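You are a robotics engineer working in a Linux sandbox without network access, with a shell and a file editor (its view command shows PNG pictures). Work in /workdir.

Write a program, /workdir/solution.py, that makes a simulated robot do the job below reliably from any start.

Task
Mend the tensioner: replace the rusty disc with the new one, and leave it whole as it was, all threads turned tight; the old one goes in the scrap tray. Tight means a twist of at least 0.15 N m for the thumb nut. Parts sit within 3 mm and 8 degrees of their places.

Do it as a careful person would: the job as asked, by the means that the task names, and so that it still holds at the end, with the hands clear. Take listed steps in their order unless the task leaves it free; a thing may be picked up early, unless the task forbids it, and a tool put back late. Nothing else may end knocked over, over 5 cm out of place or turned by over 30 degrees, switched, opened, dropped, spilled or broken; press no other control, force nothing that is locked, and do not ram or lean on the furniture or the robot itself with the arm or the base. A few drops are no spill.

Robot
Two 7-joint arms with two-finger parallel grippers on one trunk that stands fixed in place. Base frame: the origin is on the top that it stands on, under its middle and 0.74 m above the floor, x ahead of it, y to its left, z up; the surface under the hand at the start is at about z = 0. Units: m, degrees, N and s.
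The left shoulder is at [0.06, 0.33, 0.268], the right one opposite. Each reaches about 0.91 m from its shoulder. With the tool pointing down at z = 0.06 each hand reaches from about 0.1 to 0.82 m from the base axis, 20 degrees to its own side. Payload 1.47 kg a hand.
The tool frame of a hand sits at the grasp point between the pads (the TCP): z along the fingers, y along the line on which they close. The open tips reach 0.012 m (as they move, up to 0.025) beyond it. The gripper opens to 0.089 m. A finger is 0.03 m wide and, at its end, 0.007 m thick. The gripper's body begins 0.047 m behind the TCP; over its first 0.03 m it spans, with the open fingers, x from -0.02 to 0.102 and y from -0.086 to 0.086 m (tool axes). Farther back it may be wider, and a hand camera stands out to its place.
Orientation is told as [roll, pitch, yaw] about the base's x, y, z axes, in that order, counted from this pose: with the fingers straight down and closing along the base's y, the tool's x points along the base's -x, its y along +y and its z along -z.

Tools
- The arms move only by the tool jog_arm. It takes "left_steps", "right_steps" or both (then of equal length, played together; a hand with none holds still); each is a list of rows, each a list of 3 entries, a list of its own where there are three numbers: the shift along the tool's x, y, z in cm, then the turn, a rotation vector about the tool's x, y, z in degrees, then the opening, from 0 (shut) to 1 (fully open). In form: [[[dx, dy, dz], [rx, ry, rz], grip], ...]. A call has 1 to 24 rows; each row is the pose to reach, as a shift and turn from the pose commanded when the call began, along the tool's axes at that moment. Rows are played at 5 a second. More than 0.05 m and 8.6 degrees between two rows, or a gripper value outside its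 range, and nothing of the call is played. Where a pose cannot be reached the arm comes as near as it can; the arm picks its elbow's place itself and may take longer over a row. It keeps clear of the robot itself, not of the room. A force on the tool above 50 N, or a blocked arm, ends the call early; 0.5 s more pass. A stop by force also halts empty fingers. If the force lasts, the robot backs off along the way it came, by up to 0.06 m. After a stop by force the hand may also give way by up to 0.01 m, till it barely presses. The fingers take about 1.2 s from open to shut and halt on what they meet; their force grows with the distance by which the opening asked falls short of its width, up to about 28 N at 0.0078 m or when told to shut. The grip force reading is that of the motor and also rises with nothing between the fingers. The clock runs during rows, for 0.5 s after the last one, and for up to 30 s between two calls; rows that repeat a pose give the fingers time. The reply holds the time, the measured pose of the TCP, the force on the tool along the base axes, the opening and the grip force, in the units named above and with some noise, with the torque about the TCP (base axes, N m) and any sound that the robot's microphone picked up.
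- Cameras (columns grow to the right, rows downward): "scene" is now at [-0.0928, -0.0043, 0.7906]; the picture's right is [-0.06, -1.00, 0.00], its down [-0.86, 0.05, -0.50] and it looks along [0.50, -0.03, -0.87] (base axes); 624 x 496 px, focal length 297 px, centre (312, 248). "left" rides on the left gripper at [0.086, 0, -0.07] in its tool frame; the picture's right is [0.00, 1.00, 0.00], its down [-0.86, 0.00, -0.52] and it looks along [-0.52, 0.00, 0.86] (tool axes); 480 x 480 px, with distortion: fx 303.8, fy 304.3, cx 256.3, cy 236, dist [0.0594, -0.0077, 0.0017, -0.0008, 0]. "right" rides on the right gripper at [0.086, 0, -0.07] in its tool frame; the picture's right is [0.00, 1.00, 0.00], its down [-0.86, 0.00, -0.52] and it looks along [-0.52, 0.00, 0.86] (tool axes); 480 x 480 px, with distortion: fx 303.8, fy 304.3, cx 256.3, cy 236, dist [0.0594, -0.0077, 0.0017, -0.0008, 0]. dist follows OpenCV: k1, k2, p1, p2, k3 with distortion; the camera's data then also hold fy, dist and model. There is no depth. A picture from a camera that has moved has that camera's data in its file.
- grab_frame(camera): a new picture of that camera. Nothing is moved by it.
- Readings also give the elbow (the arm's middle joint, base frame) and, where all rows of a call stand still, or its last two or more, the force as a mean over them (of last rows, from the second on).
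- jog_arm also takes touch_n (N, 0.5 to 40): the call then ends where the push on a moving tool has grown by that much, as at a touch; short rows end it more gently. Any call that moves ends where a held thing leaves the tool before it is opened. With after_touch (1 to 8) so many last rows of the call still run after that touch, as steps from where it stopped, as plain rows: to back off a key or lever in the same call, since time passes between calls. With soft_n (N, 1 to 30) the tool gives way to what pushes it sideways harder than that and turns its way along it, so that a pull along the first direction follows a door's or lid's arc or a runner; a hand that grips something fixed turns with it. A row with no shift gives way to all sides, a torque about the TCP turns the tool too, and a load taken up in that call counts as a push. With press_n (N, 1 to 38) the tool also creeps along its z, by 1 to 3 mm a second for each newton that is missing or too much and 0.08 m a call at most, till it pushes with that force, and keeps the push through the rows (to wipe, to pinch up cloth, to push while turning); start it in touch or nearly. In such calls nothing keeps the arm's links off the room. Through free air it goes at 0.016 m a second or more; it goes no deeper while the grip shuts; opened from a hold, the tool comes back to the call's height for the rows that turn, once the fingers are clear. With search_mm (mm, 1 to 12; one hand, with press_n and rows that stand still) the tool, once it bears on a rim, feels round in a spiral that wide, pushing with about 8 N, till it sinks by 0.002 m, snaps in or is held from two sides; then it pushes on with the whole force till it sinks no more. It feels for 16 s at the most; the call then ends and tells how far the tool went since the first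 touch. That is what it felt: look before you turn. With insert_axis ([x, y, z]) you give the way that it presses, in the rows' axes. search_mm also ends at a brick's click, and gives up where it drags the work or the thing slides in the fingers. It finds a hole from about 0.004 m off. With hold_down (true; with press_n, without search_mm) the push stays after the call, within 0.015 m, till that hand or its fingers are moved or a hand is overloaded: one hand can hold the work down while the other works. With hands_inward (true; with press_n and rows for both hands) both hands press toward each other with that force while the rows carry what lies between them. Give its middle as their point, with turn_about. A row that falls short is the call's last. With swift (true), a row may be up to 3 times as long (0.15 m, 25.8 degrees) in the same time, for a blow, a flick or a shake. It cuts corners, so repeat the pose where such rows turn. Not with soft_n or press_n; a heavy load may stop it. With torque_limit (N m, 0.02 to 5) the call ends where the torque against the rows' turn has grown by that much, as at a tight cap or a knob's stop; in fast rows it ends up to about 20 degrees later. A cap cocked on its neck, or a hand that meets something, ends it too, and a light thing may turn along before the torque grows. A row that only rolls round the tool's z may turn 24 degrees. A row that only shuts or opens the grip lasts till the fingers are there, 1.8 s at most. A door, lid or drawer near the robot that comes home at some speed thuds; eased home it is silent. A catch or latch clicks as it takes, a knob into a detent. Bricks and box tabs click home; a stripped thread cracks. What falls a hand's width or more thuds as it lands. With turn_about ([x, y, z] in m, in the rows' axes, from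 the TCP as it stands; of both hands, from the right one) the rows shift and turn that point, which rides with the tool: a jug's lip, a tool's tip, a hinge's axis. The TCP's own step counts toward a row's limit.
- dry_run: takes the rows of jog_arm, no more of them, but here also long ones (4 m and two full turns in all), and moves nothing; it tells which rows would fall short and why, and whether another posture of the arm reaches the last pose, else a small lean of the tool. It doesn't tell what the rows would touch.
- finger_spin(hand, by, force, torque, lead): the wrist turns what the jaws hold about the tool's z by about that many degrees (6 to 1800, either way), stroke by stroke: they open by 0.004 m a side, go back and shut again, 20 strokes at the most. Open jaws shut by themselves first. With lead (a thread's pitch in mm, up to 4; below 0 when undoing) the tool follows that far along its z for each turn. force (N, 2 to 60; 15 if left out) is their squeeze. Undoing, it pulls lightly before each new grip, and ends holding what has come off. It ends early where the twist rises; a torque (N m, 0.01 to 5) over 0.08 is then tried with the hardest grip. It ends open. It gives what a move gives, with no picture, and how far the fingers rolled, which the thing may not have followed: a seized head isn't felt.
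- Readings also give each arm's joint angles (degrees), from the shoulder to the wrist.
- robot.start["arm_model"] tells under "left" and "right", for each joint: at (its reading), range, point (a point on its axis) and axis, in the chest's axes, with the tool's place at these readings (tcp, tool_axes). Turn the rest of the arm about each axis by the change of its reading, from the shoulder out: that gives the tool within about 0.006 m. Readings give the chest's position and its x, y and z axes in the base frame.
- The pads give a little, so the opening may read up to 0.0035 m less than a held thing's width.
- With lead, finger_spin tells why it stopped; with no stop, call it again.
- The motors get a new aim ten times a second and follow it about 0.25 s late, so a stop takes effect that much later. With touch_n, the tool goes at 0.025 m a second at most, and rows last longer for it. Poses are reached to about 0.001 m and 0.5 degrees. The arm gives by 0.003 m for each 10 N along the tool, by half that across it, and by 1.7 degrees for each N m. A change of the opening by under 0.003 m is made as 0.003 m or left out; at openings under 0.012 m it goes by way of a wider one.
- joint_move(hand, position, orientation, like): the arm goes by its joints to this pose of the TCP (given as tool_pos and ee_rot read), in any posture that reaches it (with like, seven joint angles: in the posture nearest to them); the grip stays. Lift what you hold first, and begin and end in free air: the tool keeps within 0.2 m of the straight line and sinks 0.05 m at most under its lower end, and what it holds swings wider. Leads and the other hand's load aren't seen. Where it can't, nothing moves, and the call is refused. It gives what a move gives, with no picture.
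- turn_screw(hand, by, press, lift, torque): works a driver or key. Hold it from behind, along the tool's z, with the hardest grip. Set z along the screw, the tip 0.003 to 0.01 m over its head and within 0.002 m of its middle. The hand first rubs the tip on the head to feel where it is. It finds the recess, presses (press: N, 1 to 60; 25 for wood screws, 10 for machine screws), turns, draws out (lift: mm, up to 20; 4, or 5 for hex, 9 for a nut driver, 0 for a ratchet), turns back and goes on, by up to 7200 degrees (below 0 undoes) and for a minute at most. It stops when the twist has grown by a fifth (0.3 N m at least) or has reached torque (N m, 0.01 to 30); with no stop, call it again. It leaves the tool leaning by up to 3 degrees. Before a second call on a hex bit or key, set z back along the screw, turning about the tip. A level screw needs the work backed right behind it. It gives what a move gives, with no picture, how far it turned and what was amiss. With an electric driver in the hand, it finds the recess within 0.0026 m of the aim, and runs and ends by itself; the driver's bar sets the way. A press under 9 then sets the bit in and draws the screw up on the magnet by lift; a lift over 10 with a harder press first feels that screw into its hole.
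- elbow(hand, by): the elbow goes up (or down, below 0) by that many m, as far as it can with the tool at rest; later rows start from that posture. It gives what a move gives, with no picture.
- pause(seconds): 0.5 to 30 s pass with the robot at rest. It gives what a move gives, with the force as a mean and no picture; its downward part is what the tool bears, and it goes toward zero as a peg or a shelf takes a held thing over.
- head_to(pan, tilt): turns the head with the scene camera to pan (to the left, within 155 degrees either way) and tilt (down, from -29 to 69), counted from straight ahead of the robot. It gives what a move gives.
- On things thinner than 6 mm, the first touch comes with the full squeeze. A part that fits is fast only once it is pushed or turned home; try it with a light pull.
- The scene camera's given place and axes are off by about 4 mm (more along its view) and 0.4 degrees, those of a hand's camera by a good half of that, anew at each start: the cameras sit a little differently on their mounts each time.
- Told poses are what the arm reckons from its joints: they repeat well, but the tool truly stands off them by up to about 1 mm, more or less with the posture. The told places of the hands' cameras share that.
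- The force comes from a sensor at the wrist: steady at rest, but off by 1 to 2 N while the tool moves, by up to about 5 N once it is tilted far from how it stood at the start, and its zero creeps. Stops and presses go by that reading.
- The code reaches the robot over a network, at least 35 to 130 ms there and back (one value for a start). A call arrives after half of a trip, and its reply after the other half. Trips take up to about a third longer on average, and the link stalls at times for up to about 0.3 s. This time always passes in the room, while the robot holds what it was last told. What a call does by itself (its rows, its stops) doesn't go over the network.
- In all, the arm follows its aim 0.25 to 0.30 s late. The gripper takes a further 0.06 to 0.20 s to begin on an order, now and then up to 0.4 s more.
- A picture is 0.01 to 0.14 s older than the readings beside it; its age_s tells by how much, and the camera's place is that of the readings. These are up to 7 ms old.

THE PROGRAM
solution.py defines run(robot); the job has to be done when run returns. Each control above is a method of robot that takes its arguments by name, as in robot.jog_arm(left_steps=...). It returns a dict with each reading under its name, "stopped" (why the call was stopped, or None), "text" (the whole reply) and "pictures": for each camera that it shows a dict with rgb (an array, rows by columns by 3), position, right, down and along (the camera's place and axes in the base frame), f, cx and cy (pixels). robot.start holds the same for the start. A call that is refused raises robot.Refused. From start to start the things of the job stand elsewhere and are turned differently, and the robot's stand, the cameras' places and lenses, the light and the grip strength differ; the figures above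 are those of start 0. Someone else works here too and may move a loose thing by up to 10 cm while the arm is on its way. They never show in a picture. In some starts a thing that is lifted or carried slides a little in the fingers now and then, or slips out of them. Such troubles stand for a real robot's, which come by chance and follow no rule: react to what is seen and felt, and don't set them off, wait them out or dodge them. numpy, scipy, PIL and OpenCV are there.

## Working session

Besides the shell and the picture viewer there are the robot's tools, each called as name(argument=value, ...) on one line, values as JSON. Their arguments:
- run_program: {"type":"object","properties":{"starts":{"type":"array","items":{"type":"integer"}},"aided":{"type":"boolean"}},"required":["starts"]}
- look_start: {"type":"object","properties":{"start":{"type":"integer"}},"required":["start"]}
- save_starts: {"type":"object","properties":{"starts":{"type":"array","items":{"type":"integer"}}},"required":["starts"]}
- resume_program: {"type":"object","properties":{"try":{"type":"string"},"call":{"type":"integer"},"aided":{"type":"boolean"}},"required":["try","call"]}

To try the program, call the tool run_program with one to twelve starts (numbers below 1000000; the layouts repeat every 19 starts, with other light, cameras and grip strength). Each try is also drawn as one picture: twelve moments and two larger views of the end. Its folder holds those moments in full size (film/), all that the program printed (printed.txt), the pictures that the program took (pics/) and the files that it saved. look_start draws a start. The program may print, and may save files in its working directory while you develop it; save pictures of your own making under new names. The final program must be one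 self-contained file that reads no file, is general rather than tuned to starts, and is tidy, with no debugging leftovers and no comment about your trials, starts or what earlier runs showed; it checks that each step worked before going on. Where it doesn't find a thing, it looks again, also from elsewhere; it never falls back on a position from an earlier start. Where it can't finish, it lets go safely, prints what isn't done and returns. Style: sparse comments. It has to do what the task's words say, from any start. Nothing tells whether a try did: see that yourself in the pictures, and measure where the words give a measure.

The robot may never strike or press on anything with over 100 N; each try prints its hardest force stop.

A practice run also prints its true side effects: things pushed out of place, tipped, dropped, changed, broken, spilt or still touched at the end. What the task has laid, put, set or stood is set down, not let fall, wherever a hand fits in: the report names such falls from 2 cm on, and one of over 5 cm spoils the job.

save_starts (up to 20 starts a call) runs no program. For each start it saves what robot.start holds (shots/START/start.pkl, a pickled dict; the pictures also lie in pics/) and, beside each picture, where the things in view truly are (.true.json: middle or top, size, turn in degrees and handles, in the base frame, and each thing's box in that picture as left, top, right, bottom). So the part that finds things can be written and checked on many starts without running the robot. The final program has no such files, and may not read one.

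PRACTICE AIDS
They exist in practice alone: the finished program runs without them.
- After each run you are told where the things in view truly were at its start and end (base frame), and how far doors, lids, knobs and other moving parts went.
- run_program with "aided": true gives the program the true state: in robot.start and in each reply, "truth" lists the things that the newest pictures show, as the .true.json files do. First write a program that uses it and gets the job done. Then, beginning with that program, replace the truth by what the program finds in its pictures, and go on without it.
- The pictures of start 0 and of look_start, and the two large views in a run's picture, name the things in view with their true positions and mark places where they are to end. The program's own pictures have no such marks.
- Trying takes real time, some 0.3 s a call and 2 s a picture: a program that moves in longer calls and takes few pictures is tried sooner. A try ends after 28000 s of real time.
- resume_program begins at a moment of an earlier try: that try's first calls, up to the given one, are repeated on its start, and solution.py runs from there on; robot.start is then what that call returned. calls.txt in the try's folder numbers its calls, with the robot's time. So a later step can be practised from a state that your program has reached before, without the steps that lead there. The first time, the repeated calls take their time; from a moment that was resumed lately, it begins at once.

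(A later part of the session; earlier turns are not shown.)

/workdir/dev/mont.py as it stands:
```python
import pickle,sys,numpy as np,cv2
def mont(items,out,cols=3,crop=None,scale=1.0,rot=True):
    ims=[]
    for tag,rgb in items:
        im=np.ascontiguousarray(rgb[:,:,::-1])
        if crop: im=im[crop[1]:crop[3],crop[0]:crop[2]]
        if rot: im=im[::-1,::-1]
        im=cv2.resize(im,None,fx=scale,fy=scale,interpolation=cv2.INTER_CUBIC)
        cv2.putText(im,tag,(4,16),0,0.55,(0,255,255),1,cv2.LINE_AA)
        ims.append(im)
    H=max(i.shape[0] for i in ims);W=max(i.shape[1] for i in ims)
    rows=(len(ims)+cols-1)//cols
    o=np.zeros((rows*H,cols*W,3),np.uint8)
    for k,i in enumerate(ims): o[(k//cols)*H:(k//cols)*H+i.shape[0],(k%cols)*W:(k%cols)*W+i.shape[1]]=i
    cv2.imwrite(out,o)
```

```bash
cd /workdir; python3 -c "
import sys; sys.path.insert(0,'dev')
from mont import *; from ov import *
for s in range(1,9):
    L=pickle.load(open(f'runs/006_start{s}/log.pkl','rb')); o=[]
    for e in L:
        t=e['tag']
        if t.split()[0] in('held','low','over') or t=='nut set':
            n={'nut':'thumb nut','tray':'rusty disc','set':'thumb nut'}.get(t.split(' ',1)[1],t.split(' ',1)[1])
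            T={x['name']:x for x in e['truth'] if 'centre' in x}
            if n in T:
                d=(np.array(T[n]['centre'])-e['read']['left_tool_pos'])*1000
                o.append('%s:%.0f,%.0f,%.1f/%d'%(n.split()[-1][:2],*d,T[n]['tilt']))
    print(s,' '.join(o))
L={e['tag']:e['pic'] for e in pickle.load(open('runs/006_start5/log.pkl','rb'))}
K={e['tag']:e['pic'] for e in pickle.load(open('runs/006_start3/log.pkl','rb'))}
mont([('5 fallen',L['held new disc']['rgb']),('3 survey',K['survey']['rgb']),('3 high',K['high thumb nut']['rgb']),('3 before',K['before spring cup']['rgb'])],'v/a.png',4)
"
```

```text
1 nu:0,0,-20.0/0 nu:1,1,-21.0/0 ri:-1,0,-22.2/0 ri:-0,0,-22.2/0 cu:1,0,-22.3/0 cu:0,1,-23.0/0 di:1,1,-23.2/0 di:0,0,-22.7/0 di:-1,0,-23.0/3 di:-1,0,-22.1/3 cu:1,1,-21.9/0 ri:-1,0,-22.0/0 nu:-0,1,-24.3/0 nu:0,1,-23.6/0
2 nu:-1,-0,-21.0/0 nu:-2,0,-20.9/0 ri:0,0,-21.6/0 ri:-1,-1,-22.4/0 cu:-0,0,-21.6/0 cu:-1,0,-21.9/0 di:1,0,-22.0/0 di:1,0,-22.3/0 di:1,0,-22.1/0 di:1,0,-22.3/0 cu:-1,0,-22.1/0 ri:0,0,-21.4/0 nu:1,0,-20.3/0 nu:0,-1,-19.4/0
3 nu:-0,-1,-20.9/0 nu:-1,-0,-20.4/0 ri:1,1,-21.9/0 ri:0,-0,-22.0/0 cu:0,-1,-23.4/0 cu:-0,-0,-22.7/0 di:1,0,-22.3/0 di:0,-0,-22.1/0 di:0,-0,-22.1/0 di:1,0,-21.9/0 cu:1,-0,-21.8/0 ri:1,-0,-22.2/0 nu:0,0,-21.7/0 nu:0,-0,-21.2/0
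4 nu:-1,-0,-21.1/0 nu:-1,1,-20.8/0 ri:-1,0,-21.5/0 ri:-1,-0,-21.0/0 cu:0,0,-21.6/0 cu:-0,0,-22.2/0 di:-0,-0,-22.3/0 di:-1,0,-23.6/0 di:1,1,-22.8/0 di:1,1,-23.0/0 cu:0,0,-22.4/0 ri:1,-0,-21.4/0 nu:-0,1,-21.1/0 nu:-0,-0,-20.5/0
5 nu:-2,-1,-20.0/1 nu:-1,-0,-20.9/1 ri:2,1,-22.1/0 ri:2,1,-21.6/0 cu:1,-1,-21.8/0 cu:-0,1,-22.2/0 di:0,0,-22.3/0 di:-0,1,-22.7/0 di:5,56,-127.8/176
6 nu:-0,-0,-20.8/0 nu:-1,0,-20.7/0 ri:1,-1,-21.4/0 ri:1,0,-21.4/0 cu:-1,0,-22.7/0 cu:-0,0,-22.7/0 di:-0,-0,-23.0/0 di:-1,0,-23.0/0 di:1,0,-22.3/0 di:-0,0,-22.4/0 cu:-1,0,-21.5/0 ri:131,-39,-127.1/0 nu:-1,-0,-19.1/0 nu:1,1,-18.9/1
7 nu:-0,0,-21.0/0 nu:-0,1,-21.1/0 ri:-0,-0,-22.1/0 ri:-0,0,-22.1/0 cu:-0,-0,-22.6/0 cu:-1,0,-22.5/0 di:-1,-0,-21.8/0 di:-1,-1,-22.8/0 di:1,0,-22.1/0 di:-0,-0,-22.6/0 cu:0,-0,-22.5/0 ri:0,1,-21.5/0 nu:0,0,-21.2/0 nu:0,-0,-20.5/0
8 nu:-1,-1,-21.1/0 nu:-1,0,-21.6/0 ri:0,0,-21.8/0 ri:1,1,-21.3/0 cu:0,-2,-73.3/0 di:-1,-1,-22.6/0 di:-1,0,-22.8/0 di:-1,-0,-22.3/0 di:-1,-0,-22.2/0 cu:-0,0,-15.8/0 ri:1,1,-21.8/0 nu:1,-1,-23.9/0 nu:0,0,-26.4/0
```

View /workdir/v/a.png

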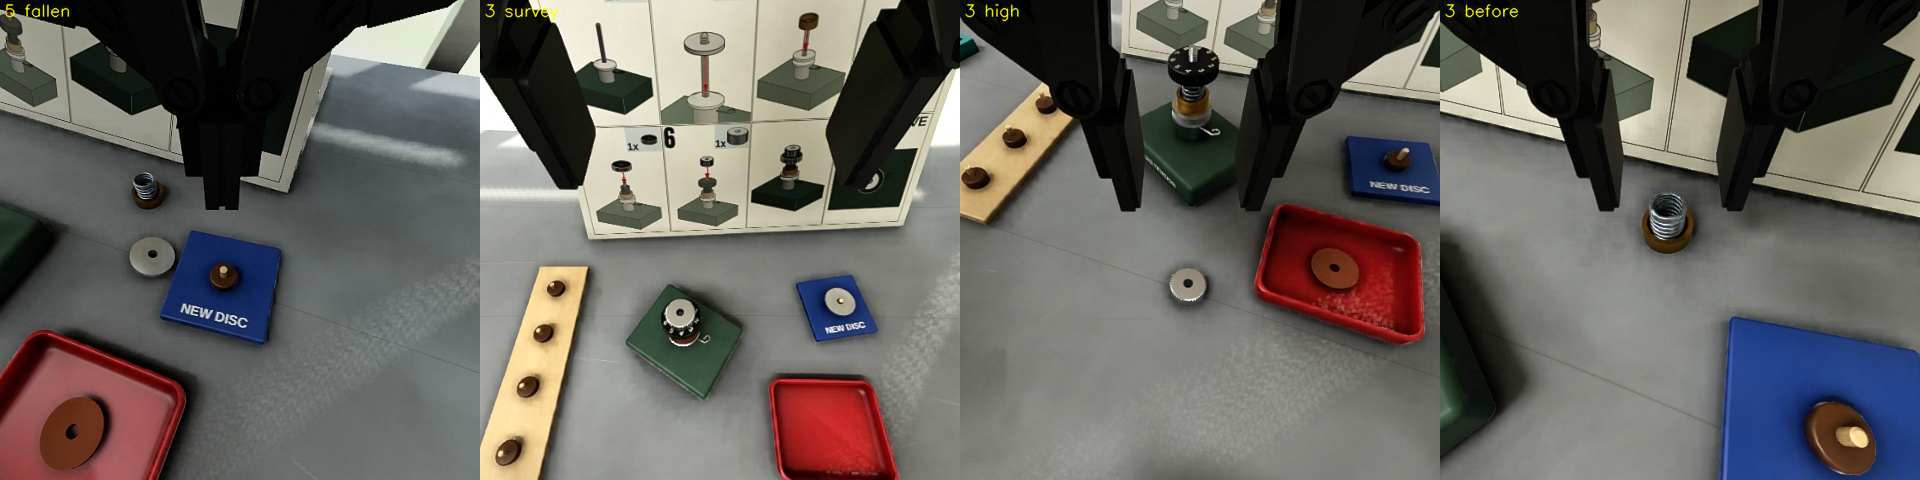

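```bash
cd /workdir; ls; ls dev runs shots; nproc; free -g; cat dev/base0.py; cat dev/e5.py
```

```text
__pycache__
dev
pics
runs
shots
solution.py
start0
v
dev:
base0.py
e1.py
e2.py
e3.py
e4.py
e5.py
fk.py
geo.py
last.sh
mont.py
ov.py

runs:
002_start0
003_start0
004_start0
005_start1
005_start12
006_start1
006_start2
006_start3
006_start4
006_start5
006_start6
006_start7
006_start8

shots:
0
1
10
11
12
13
14
15
16
17
18
2
3
4
5
6
7
8
9
2
               total        used        free      shared  buff/cache   available
Mem:               3           0           3           0           0           3
Swap:              0           0           0
import pickle, time
import numpy as np, cv2
from scipy.spatial.transform import Rotation as Rot

R0 = np.diag([-1.0, 1.0, -1.0])
def rot_of(rpy): return Rot.from_euler('xyz', rpy, degrees=True).as_matrix() @ R0
def pose(r, h): return np.array(r[h+'_tool_pos']), rot_of(r[h+'_ee_rot'])

class X:
    def __init__(s, robot):
        s.r = robot; s.last = robot.start; s.grip = {'left':1.0,'right':1.0}; s.log=[]
    def call(s, name, show=False, **k):
        r = getattr(s.r, name)(**k)
        if show: print('##', name, {a:b for a,b in k.items() if 'steps' not in a}, '\n', r['text'])
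        if 'left_tool_pos' in r: s.last = r
        return r
    def go(s, h, p, rpy=(0,0,0), grip=None, step=0.03, show=False, **k):
        if grip is not None: s.grip[h]=grip
        p0,R_0 = pose(s.last,h)
        d = R_0.T@(np.array(p)-p0); rv = Rot.from_matrix(R_0.T@rot_of(rpy)).as_rotvec(degrees=True)
        n = int(max(1,np.ceil(np.linalg.norm(d)/step),np.ceil(np.linalg.norm(rv)/8)))
        if n>23:
            m=23/n
            rows=[[list(d*100*m*(i+1)/23),list(rv*m*(i+1)/23),s.grip[h]] for i in range(23)]
            s.call('jog_arm',**{h+'_steps':rows},**k)
            return s.go(h,p,rpy,grip,step,show,**k)
        rows=[[list(d*100*(i+1)/n),list(rv*(i+1)/n),s.grip[h]] for i in range(n)]
        rows.append(rows[-1])
        r = s.call('jog_arm',show=show,**{h+'_steps':rows},**k)
        print('go',h,np.round(p,4),rpy,'->',r[h+'_tool_pos'],r[h+'_ee_rot'],r['stopped'],'F',r[h+'_force'],'gap',r[h+'_finger_gap'],r[h+'_gripper_force'],r[h+'_joint angles'],'t',r['clock'])
        return r
    def snap(s, cam, tag=''):
        r = s.r.grab_frame(camera=cam)
        s.log.append(dict(tag=tag,cam=cam,pic=r['pictures'][cam],read={k:v for k,v in s.last.items() if k not in('pictures',)},truth=r.get('truth')))
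        return r
    def save(s):
        pickle.dump(s.log,open('log.pkl','wb'))
def things(r):
    t=r['truth']
    if isinstance(t,dict): t=t.get('things',t)
    return {x['name']:x for x in t if 'centre' in x}
def fk(m,q,chest=(0,0,0.268)):
    R=np.eye(3); t=np.zeros(3)
    for i in range(7):
        p=np.array(m['point'][i]); a=np.array(m['axis'][i]); a=a/np.linalg.norm(a)
        Ri=Rot.from_rotvec(a*np.radians(q[i]-m['at'][i])).as_matrix()
        t=R@(p-Ri@p)+t; R=R@Ri
    return R@np.array(m['tcp'])+t+chest, R@np.array(m['tool_axes']).T
def upright(m,p,rpy):
    from scipy.optimize import least_squares
    Rt=rot_of(rpy)
    def f(q):
        t,R=fk(m,q); return np.r_[(t-p)*10,Rot.from_matrix(R.T@Rt).as_rotvec(),q[2]*0.01]
    return least_squares(f,[30,-15,0,130,0,60,-100]).x
def brief(r):
    T=things(r)
    for n in ('tensioner block','thumb nut','number ring','tension spring','spring cup','rusty disc','new disc'):
        if n in T: print('      ',n,T[n]['centre'],T[n]['yaw'],T[n]['tilt'],T[n]['foot_top_z'])
def short(r,h='left'):
    print('\n'.join(l for l in r['text'].split('\n') if not l.startswith(('right' if h=='left' else 'left','chest','head',h+'_elbow'))))
class A:
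    def __init__(s,x): s.x=x; s.sync()
    def sync(s): s.p,s.R=pose(s.x.last,'left')
    def play(s,way,**k):
        rows=[[list(s.R.T@(p-s.p)*100),list(Rot.from_matrix(s.R.T@R).as_rotvec(degrees=True)),g/0.0888] for p,R,g in way]
        r=s.x.call('jog_arm',left_steps=rows,**k)
        if r['stopped']: s.sync()
        else: s.p,s.R=np.array(way[-1][0]),way[-1][1]
        s.g=way[-1][2]
        return r
    def go(s,p,rpy,g,step=0.03,tag=None,hold=0,**k):
        p=np.array(p,float); R=rot_of(rpy); rv=Rot.from_matrix(s.R.T@R).as_rotvec()
        n=int(max(1,np.ceil(np.linalg.norm(p-s.p)/step),np.ceil(np.degrees(np.linalg.norm(rv))/8)))
        way=[(s.p+(p-s.p)*(i+1)/n,s.R@Rot.from_rotvec(rv*(i+1)/n).as_matrix(),g) for i in range(n)]
        way+=way[-1:]*hold
        for i in range(0,len(way),24): r=s.play(way[i:i+24],**k)
        if tag is not None: print(tag,np.round(p*1000,1),'err',np.round((np.array(r['left_tool_pos'])-p)*1000,1),np.round(np.array(r['left_ee_rot'])-rpy,1),r['clock'])
        return r
    def roll(s,deg,dz,g,pre,rate=24,**k):
        n=int(np.ceil(abs(deg)/rate)); rows=[[[0,0,0],[0,0,0],g/0.0888]]*pre+[[[0,0,dz*100*(i+1)/n],[0,0,deg*(i+1)/n],g/0.0888] for i in range(n)]
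        r=s.x.call('jog_arm',left_steps=rows,**k)
        if r['stopped']: s.sync()
        else: s.p=s.p+s.R[:,2]*dz; s.R=s.R@Rot.from_rotvec([0,0,deg],degrees=True).as_matrix()
        return r
def reach(gap): return 0.012+np.sqrt(0.055**2-(0.035465-(0.0888-gap)/2)**2)-0.042039
def rect_dist(t,p):
    a=np.radians(t['yaw']); d=np.array(p)-t['centre'][:2]; l=np.array([d[0]*np.cos(a)+d[1]*np.sin(a),-d[0]*np.sin(a)+d[1]*np.cos(a)])
    return np.linalg.norm(np.maximum(np.abs(l)-np.array(t['size'][:2])/2,0))
def run(robot):
    x = X(robot); M=robot.start['arm_model']
    T = things(robot.start)
    NAMES=('tensioner block','thumb nut','number ring','tension spring','spring cup','rusty disc','new disc','scrap tray','spare disc holder','parts board')
    def snap(tag,cam='left'):
        r=x.snap(cam,tag); ch=[]
        for n,t in things(r).items():
            o=T.get(n)
            if n in NAMES and (o is None or np.abs(np.subtract(o['centre'],t['centre'])).max()>0.0025 or abs(o['tilt']-t['tilt'])>2):
                ch.append('%s %s y%d t%d'%(n.split()[-1] if 'disc' not in n else n,np.round(np.array(t['centre'])*1000).astype(int),t['yaw'],t['tilt']))
            T[n]=t
        L=x.last
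        print('%5.0f'%L['clock'],tag,np.round(np.array(L['left_tool_pos'])*1000).astype(int),'gap',L['left_finger_gap'],'|','; '.join(ch))
    oc=x.call
    def call(name,show=False,**k):
        r=oc(name,show,**k)
        extra=[l for l in r['text'].split('\n') if not l.startswith(('left_','right_','clock','chest','head pan','left joints')) and 'as much as was asked' not in l]
        if extra: print('      >>',r['clock'],extra)
        return r
    x.call=call
    C=lambda n: np.array(T[n]['centre'][:2])
    q=[0,-30,0,112,0,98,-140]; p,R=fk(M['right'],q); rpy=Rot.from_matrix(R@R0).as_euler('xyz',degrees=True)
    r=x.call('joint_move',hand='right',position=list(p),orientation=list(rpy),like=q)
    Y=(0,0,20); G=0.0888
    p=[0.33,0.03,0.28]; q=upright(M['left'],p,(0,0,0))
    r=x.call('joint_move',hand='left',position=p,orientation=[0,0,0],like=list(q))
    a=A(x); a.p=np.array(p); a.R=rot_of((0,0,0))
    snap('survey'); snap('scene','scene')
    for dx,z,yaw in ((0,0.18,0),(0,0.125,-20),(0.02,0.16,60),(0,0.125,120),(0,0.125,20)):
        b=C('tensioner block'); a.go([b[0]+dx,b[1],z],(0,0,yaw),G,hold=1); snap('cal')
    def at(c,z,g=None,y=Y,**k): return a.go([c[0],c[1],z],y,a.g if g is None else g,**k)
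    def grip(g): return a.play([(a.p,a.R,g)])
    def lower(c,z):
        r=at(c,z,step=0.003,touch_n=2.0)
        if r['left_tool_pos'][2]>z+0.004:
            r=x.call('jog_arm',left_steps=[[[0,0,0],[0,0,0],0]]*4,press_n=6,search_mm=3); a.sync()
        return r
    b=C('tensioner block')
    at(b,0.135,0.034,(0,0,-10)); at(b,0.1138,0.034,(0,0,-10))
    for i in range(9):
        grip(0); r=a.roll(-270,-0.00075,0.0,0)
        if i>=7:
            z=a.p[2]; r=a.go(a.p+[0,0,0.004],(0,0,260),0,step=0.002,touch_n=4)
            print('pull',r['left_force'],r['stopped'] is not None,r['left_tool_pos'][2]-z)
            if not r['stopped']: break
            a.go([b[0],b[1],z],(0,0,260),0)
        grip(0.032); a.roll(270,0,0.032,0)
    a.go([a.p[0],a.p[1],0.135],(0,0,260),0); a.roll(240,0,0,0); snap('held nut')
    spots=[]
    for k in range(3):
        best=None
        for px in np.arange(0.18,0.46,0.01):
            for py in np.arange(-0.12,0.26,0.01):
                c=np.array([px,py]); d=np.linalg.norm(c-b)
                if d<0.135 or np.hypot(px-0.06,py-0.33)<0.22 or any(np.linalg.norm(c-s)<0.06 for s in spots): continue
                if (best is None or d<best[0]) and all(rect_dist(t,c)>0.04 for n,t in T.items() if n not in NAMES[1:7]): best=(d,c)
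        spots.append(best[1])
    parts=[('thumb nut',.024,.087,.002),('number ring',.035,.078,0.002),('spring cup',.025,.055,.002)]
    for k,(n,d,z,tip) in enumerate(parts):
        off=tip+reach(d)
        if k:
            at(C('tensioner block'),0.135,d+0.014); snap('before '+n); b=C('tensioner block'); at(b,z+off); grip(0); at(b,0.106+off); snap('held '+n)
        at(spots[k],0.106+off); at(spots[k],0.008+off); snap('low '+n)
        at(spots[k],off-0.003,step=0.002,touch_n=2.0)
        grip(d+0.014); at(spots[k],0.06); snap('laid '+n); at(spots[k],0.135)
    off=0.0008+reach(0.032)
    at(C('tensioner block'),0.135,0.046); snap('before rusty disc'); b=C('tensioner block'); at(b,0.05+off); grip(0); at(b,0.106+off); snap('held rusty disc')
    at(C('scrap tray'),0.106+off); snap('over tray'); tr=C('scrap tray'); at(tr,0.012+off); at(tr,0.001+off,step=0.002,touch_n=2.0); grip(0.044); at(tr,0.135); snap('tray')
    at(C('new disc'),0.135,0.046); snap('high new disc'); at(C('new disc'),0.07); snap('before new disc'); hd=C('new disc'); at(hd,0.016+off); grip(0); at(hd,0.106+off); snap('held new disc')
    b=C('tensioner block'); at(b,0.106+off); snap('over new disc'); b=C('tensioner block'); at(b,0.106+off); at(b,0.099+off)
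    lower(b,0.048+off); grip(0.044); at(b,0.135); snap('on new disc')
    for k,(n,d,z,tip) in list(enumerate(parts))[::-1]:
        off=tip+reach(d)
        at(C(n),0.135,d+0.014); snap('high '+n); at(C(n),0.06); snap('before '+n); c=C(n); at(c,off); grip(0); at(c,0.106+off)
        at(b,0.106+off); snap('over '+n); b=C('tensioner block'); at(b,0.106+off); at(b,0.099+off)
        if k:
            lower(b,z-0.002+off); grip(d+0.012); at(b,0.135); snap('on '+n)
    a.roll(-240,0,0,0)
    r=at(b,0.09+off,y=(0,0,260),step=0.002,touch_n=2.0); snap('nut set')
    for i in range(11):
        r=a.roll(270,0.00075,0.0,0,rate=24 if i<7 else 12,torque_limit=0.2)
        print('tighten',r['left_tool_pos'],r['left_force'],r['left_torque'],r['left_ee_rot'])
        if r['stopped']: break
        if i==0: snap('first turn')
        grip(0.032); a.roll(-270,0,0.032,0); grip(0)
    grip(0.04); p,R=pose(x.last,'left'); a.go([p[0],p[1],0.135],x.last['left_ee_rot'],0.04); snap('end')
    x.save()
```

```bash
cd /workdir; cat dev/geo.py dev/ov.py dev/mont.py dev/fk.py dev/last.sh; ls shots/0 shots/0/pics; cat shots/0/pics/000_scene.true.json | head -150
```

```text
import numpy as np,cv2
def KD(p): return np.array([[p['f'],0,p['cx']],[0,p.get('fy',p['f']),p['cy']],[0,0,1.]]), np.array(p.get('dist',np.zeros(5)),float)
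def RC(p): return np.array([p['right'],p['down'],p['along']],float)
def ray(p,uv):
    K,D=KD(p); n=cv2.undistortPoints(np.array(uv,float).reshape(-1,1,2),K,D).reshape(-1,2)
    return np.c_[n,np.ones(len(n))]@RC(p)
def hit(p,uv,z):
    d=ray(p,uv); o=np.array(p['position']); return o+d*((z-o[2])/d[:,2])[:,None]
def proj(p,P):
    K,D=KD(p); c=(np.array(P,float).reshape(-1,3)-p['position'])@RC(p).T
    return cv2.projectPoints(c,np.zeros(3),np.zeros(3),K,D)[0].reshape(-1,2)
import sys,pickle; sys.path.insert(0,'/workdir/dev')
from geo import *
def circ(c,r,z,n=48):
    a=np.linspace(0,2*np.pi,n+1); return np.c_[c[0]+r*np.cos(a),c[1]+r*np.sin(a),np.full(n+1,z)]
def rect(c,yaw,sx,sy,z,n=12):
    k=np.array([[-1,-1],[1,-1],[1,1],[-1,1],[-1,-1]])*[sx/2,sy/2]
    P=np.concatenate([np.linspace(k[i],k[i+1],n) for i in range(4)])
    a=np.radians(yaw);R=np.array([[np.cos(a),-np.sin(a)],[np.sin(a),np.cos(a)]])
    return np.c_[P@R.T+np.array(c[:2]),np.full(len(P),z)]
def view(pic,curves,centre=None,half=70,S=4,col=(0,255,0),gain=1.0,dots=False):
    im=pic['rgb']
    if gain!=1: im=(255*(im/255.)**(1/gain)).astype(np.uint8)
    if centre is None: centre=np.concatenate(curves).mean(0)
    c=np.round(proj(pic,centre)[0]).astype(int) if len(centre)==3 else np.array(centre)
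    M=np.array([[S,0,-(c[0]-half)*S],[0,S,-(c[1]-half)*S]],float)
    o=cv2.warpAffine(im,M,(2*half*S,2*half*S),flags=cv2.INTER_CUBIC)
    for P in curves:
        uv=(proj(pic,P)-(c-half))*S
        if dots:
            for q in uv: cv2.circle(o,tuple(np.round(q*16).astype(int)),12,col,-1,cv2.LINE_AA,4)
        else: cv2.polylines(o,[np.round(uv*16).astype(np.int32)],False,col,1,cv2.LINE_AA,4)
    return o
import pickle,sys,numpy as np,cv2
def mont(items,out,cols=3,crop=None,scale=1.0,rot=True):
    ims=[]
    for tag,rgb in items:
        im=np.ascontiguousarray(rgb[:,:,::-1])
        if crop: im=im[crop[1]:crop[3],crop[0]:crop[2]]
        if rot: im=im[::-1,::-1]
        im=cv2.resize(im,None,fx=scale,fy=scale,interpolation=cv2.INTER_CUBIC)
        cv2.putText(im,tag,(4,16),0,0.55,(0,255,255),1,cv2.LINE_AA)
        ims.append(im)
    H=max(i.shape[0] for i in ims);W=max(i.shape[1] for i in ims)
    rows=(len(ims)+cols-1)//cols
    o=np.zeros((rows*H,cols*W,3),np.uint8)
    for k,i in enumerate(ims): o[(k//cols)*H:(k//cols)*H+i.shape[0],(k%cols)*W:(k%cols)*W+i.shape[1]]=i
    cv2.imwrite(out,o)
import numpy as np
from scipy.spatial.transform import Rotation as Rot
def fk(m,q,chest=(0,0,0.268)):
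    R=np.eye(3); t=np.zeros(3); pts=[]; axs=[]
    for i in range(7):
        p=np.array(m['point'][i]); a=np.array(m['axis'][i]); a=a/np.linalg.norm(a)
        pts.append(R@p+t+chest); axs.append(R@a)
        Ri=Rot.from_rotvec(a*np.radians(q[i]-m['at'][i])).as_matrix()
        t=R@(p-Ri@p)+t; R=R@Ri
    return np.array(pts),np.array(axs),R@np.array(m['tcp'])+t+chest, R@np.array(m['tool_axes']).T
#!/bin/bash
ls -d /workdir/runs/* | tail -${1:-1}
shots/0:
pics
start.pkl

shots/0/pics:
000_left.json
000_left.png
000_left.true.json
000_right.json
000_right.png
000_right.true.json
000_scene.json
000_scene.png
000_scene.true.json
{"time_s": 0.0, "things": [{"name": "tensioner block", "centre": [0.32, 0.036, 0.048], "size": [0.1, 0.08, 0.096], "yaw": -100.0, "tilt": 0, "foot_top_z": [0.0, 0.096], "box": [269, 245, 306, 275]}, {"name": "new disc", "centre": [0.422, -0.098, 0.019], "size": [0.032, 0.032, 0.005], "yaw": -79.0, "tilt": 0, "foot_top_z": [0.016, 0.021], "box": [325, 223, 335, 232]}, {"name": "spring cup", "centre": [0.32, 0.036, 0.059], "size": [0.025, 0.025, 0.009], "yaw": -100.0, "tilt": 0, "foot_top_z": [0.055, 0.064]}, {"name": "tension spring", "centre": [0.32, 0.036, 0.068], "size": [0.017, 0.017, 0.02], "yaw": -100.0, "tilt": 0, "foot_top_z": [0.058, 0.078]}, {"name": "number ring", "centre": [0.32, 0.036, 0.082], "size": [0.035, 0.035, 0.009], "yaw": -100.0, "tilt": 0, "foot_top_z": [0.078, 0.087], "box": [279, 242, 293, 254]}, {"name": "thumb nut", "centre": [0.32, 0.036, 0.093], "size": [0.024, 0.024, 0.012], "yaw": -100.0, "tilt": 0, "foot_top_z": [0.087, 0.099], "box": [281, 241, 291, 251]}, {"name": "rusty disc", "centre": [0.32, 0.036, 0.053], "size": [0.032, 0.032, 0.005], "yaw": -100.0, "tilt": 0, "foot_top_z": [0.05, 0.055]}, {"name": "scrap tray",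 "top": [0.298, -0.133, 0.004], "size": [0.09, 0.07], "yaw": -90.0}, {"name": "parts board", "centre": [0.358, 0.157, 0.013], "size": [0.22, 0.06, 0.025], "yaw": 0.0, "tilt": 0, "foot_top_z": [0.0, 0.025], "box": [235, 221, 259, 287]}, {"name": "short frame clamp", "centre": [0.438, 0.312, 0.007], "size": [0.022, 0.042, 0.014], "yaw": -102.0, "tilt": 0, "foot_top_z": [0.0, 0.014], "box": [193, 225, 205, 240]}, {"name": "long frame clamp", "centre": [0.298, 0.312, 0.007], "size": [0.12, 0.022, 0.014], "yaw": -2.0, "tilt": 0, "foot_top_z": [0.0, 0.014], "box": [185, 254, 201, 293]}, {"name": "tensioner leaflet", "centre": [0.586, -0.079, 0.133], "size": [0.42, 0.193, 0.265], "yaw": -90.0, "tilt": 0, "foot_top_z": [0.0, 0.265], "box": [244, 112, 395, 217]}, {"name": "spare disc holder", "centre": [0.422, -0.098, 0.013], "size": [0.07, 0.07, 0.025], "yaw": -79.0, "tilt": 0, "foot_top_z": [0.0, 0.025], "box": [316, 218, 344, 242]}, {"name": "scrap tray", "centre": [0.298, -0.133, 0.009], "size": [0.1, 0.08, 0.018], "yaw": -90.0, "tilt": 0, "foot_top_z": [0.0, 0.018], "box": [328, 250, 364, 277]}, {"name": "patchwork strip", "centre": [0.453, 0.487, 0.027], "size": [0.16, 0.055, 0.003], "yaw": -90.0, "tilt": 0, "foot_top_z": [0.025, 0.028], "box": [111, 219, 168, 237]}, {"name": "border frame", "centre": [0.313, 0.487, 0.018], "size": [0.2, 0.096, 0.017], "yaw": -90.0, "tilt": 0, "foot_top_z": [0.009, 0.026], "box": [91, 254, 170, 289]}]}
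```

View /workdir/start0/pics/000_scene.png

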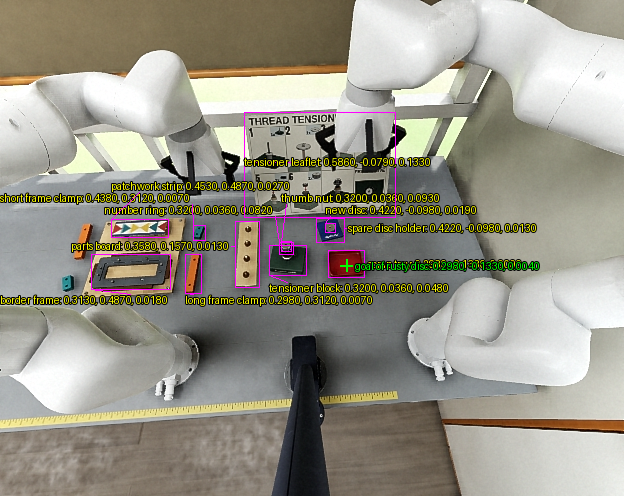

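```bash
cd /workdir; cat > /tmp/m.py <<'E'
import sys,pickle; sys.path.insert(0,'dev')
from mont import *
it=[]
for s in range(1,9):
    L=pickle.load(open(f'runs/006_start{s}/log.pkl','rb'))
    it.append((f'{s} survey',L[0]['pic']['rgb']))
    if s==1: print([ (i,e['tag']) for i,e in enumerate(L)])
mont(it,'v/a.png',cols=4,scale=0.9)
E
python3 /tmp/m.py
```

```text
[(0, 'survey'), (1, 'scene'), (2, 'cal'), (3, 'cal'), (4, 'cal'), (5, 'cal'), (6, 'cal'), (7, 'held nut'), (8, 'low thumb nut'), (9, 'laid thumb nut'), (10, 'before number ring'), (11, 'held number ring'), (12, 'low number ring'), (13, 'laid number ring'), (14, 'before spring cup'), (15, 'held spring cup'), (16, 'low spring cup'), (17, 'laid spring cup'), (18, 'before rusty disc'), (19, 'held rusty disc'), (20, 'over tray'), (21, 'tray'), (22, 'high new disc'), (23, 'before new disc'), (24, 'held new disc'), (25, 'over new disc'), (26, 'on new disc'), (27, 'high spring cup'), (28, 'before spring cup'), (29, 'over spring cup'), (30, 'on spring cup'), (31, 'high number ring'), (32, 'before number ring'), (33, 'over number ring'), (34, 'on number ring'), (35, 'high thumb nut'), (36, 'before thumb nut'), (37, 'over thumb nut'), (38, 'nut set'), (39, 'first turn'), (40, 'end')]
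```

View /workdir/v/a.png

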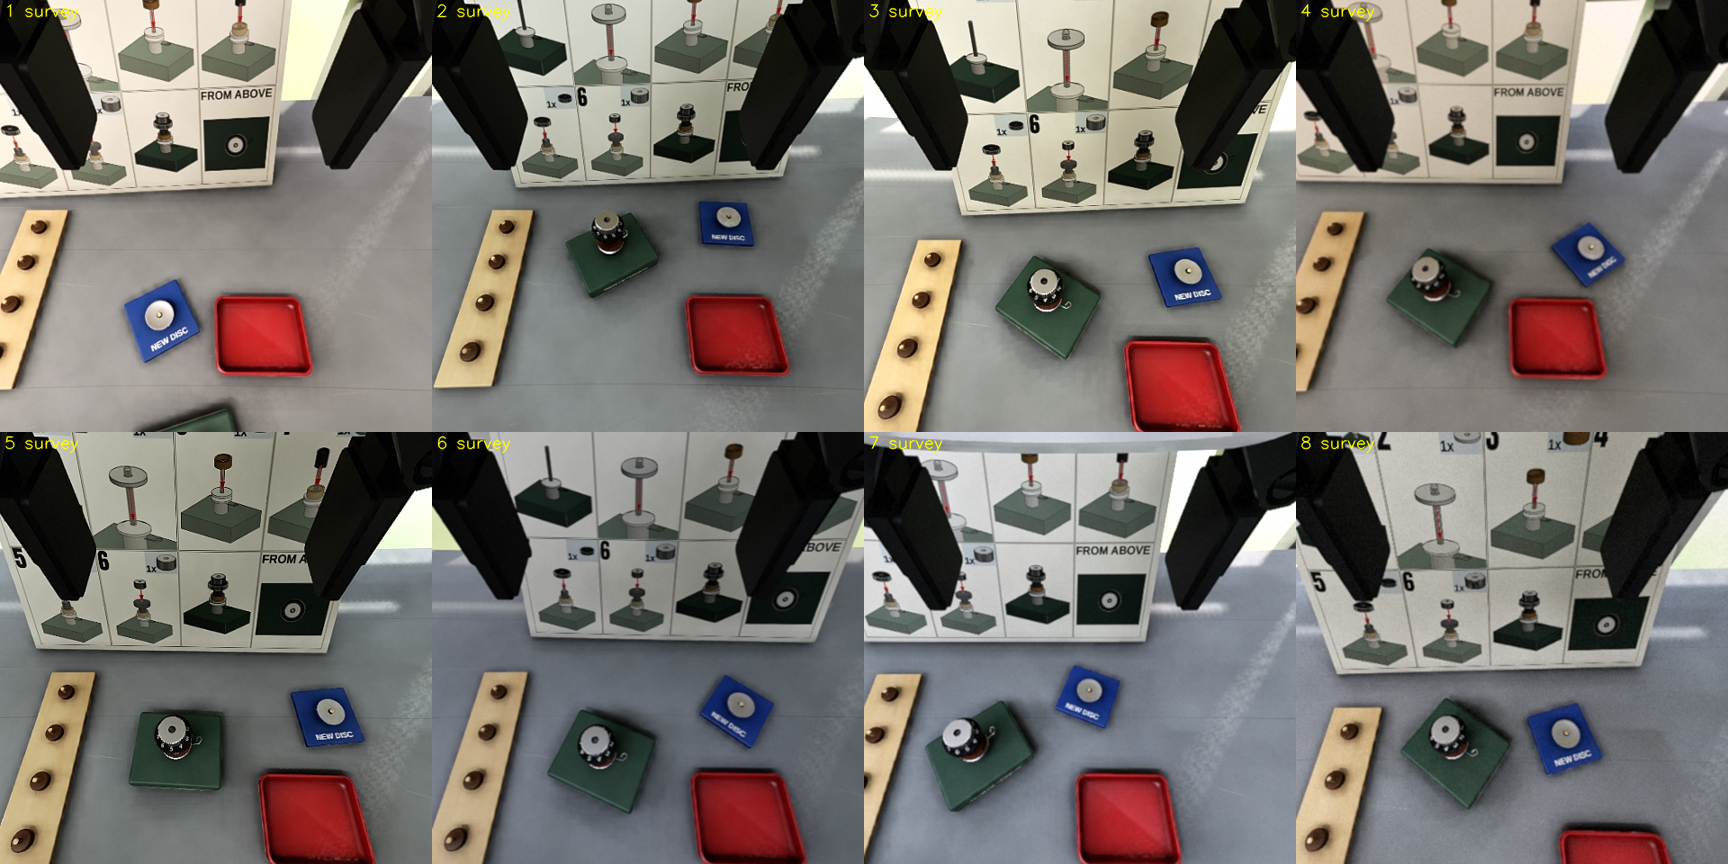

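```bash
cd /workdir; cat > /tmp/m.py <<'E'
import sys,pickle; sys.path.insert(0,'dev')
from mont import *
it=[]
L=pickle.load(open(f'runs/006_start2/log.pkl','rb'))
for i in [2,3,4,5,6,7,8,9,10,11,12,13]:
    it.append((f'{i} '+L[i]['tag'],L[i]['pic']['rgb']))
mont(it,'v/a.png',cols=4,scale=1)
it=[]
for i in [14,15,16,17,18,19,20,21,22,23,24,25]:
    it.append((f'{i} '+L[i]['tag'],L[i]['pic']['rgb']))
mont(it,'v/b.png',cols=4,scale=1)
it=[]
for i in [26,27,28,29,30,32,33,34,36,37,38,40]:
    it.append((f'{i} '+L[i]['tag'],L[i]['pic']['rgb']))
mont(it,'v/c.png',cols=4,scale=1)
E
python3 /tmp/m.py
```

```text
(no output)
```

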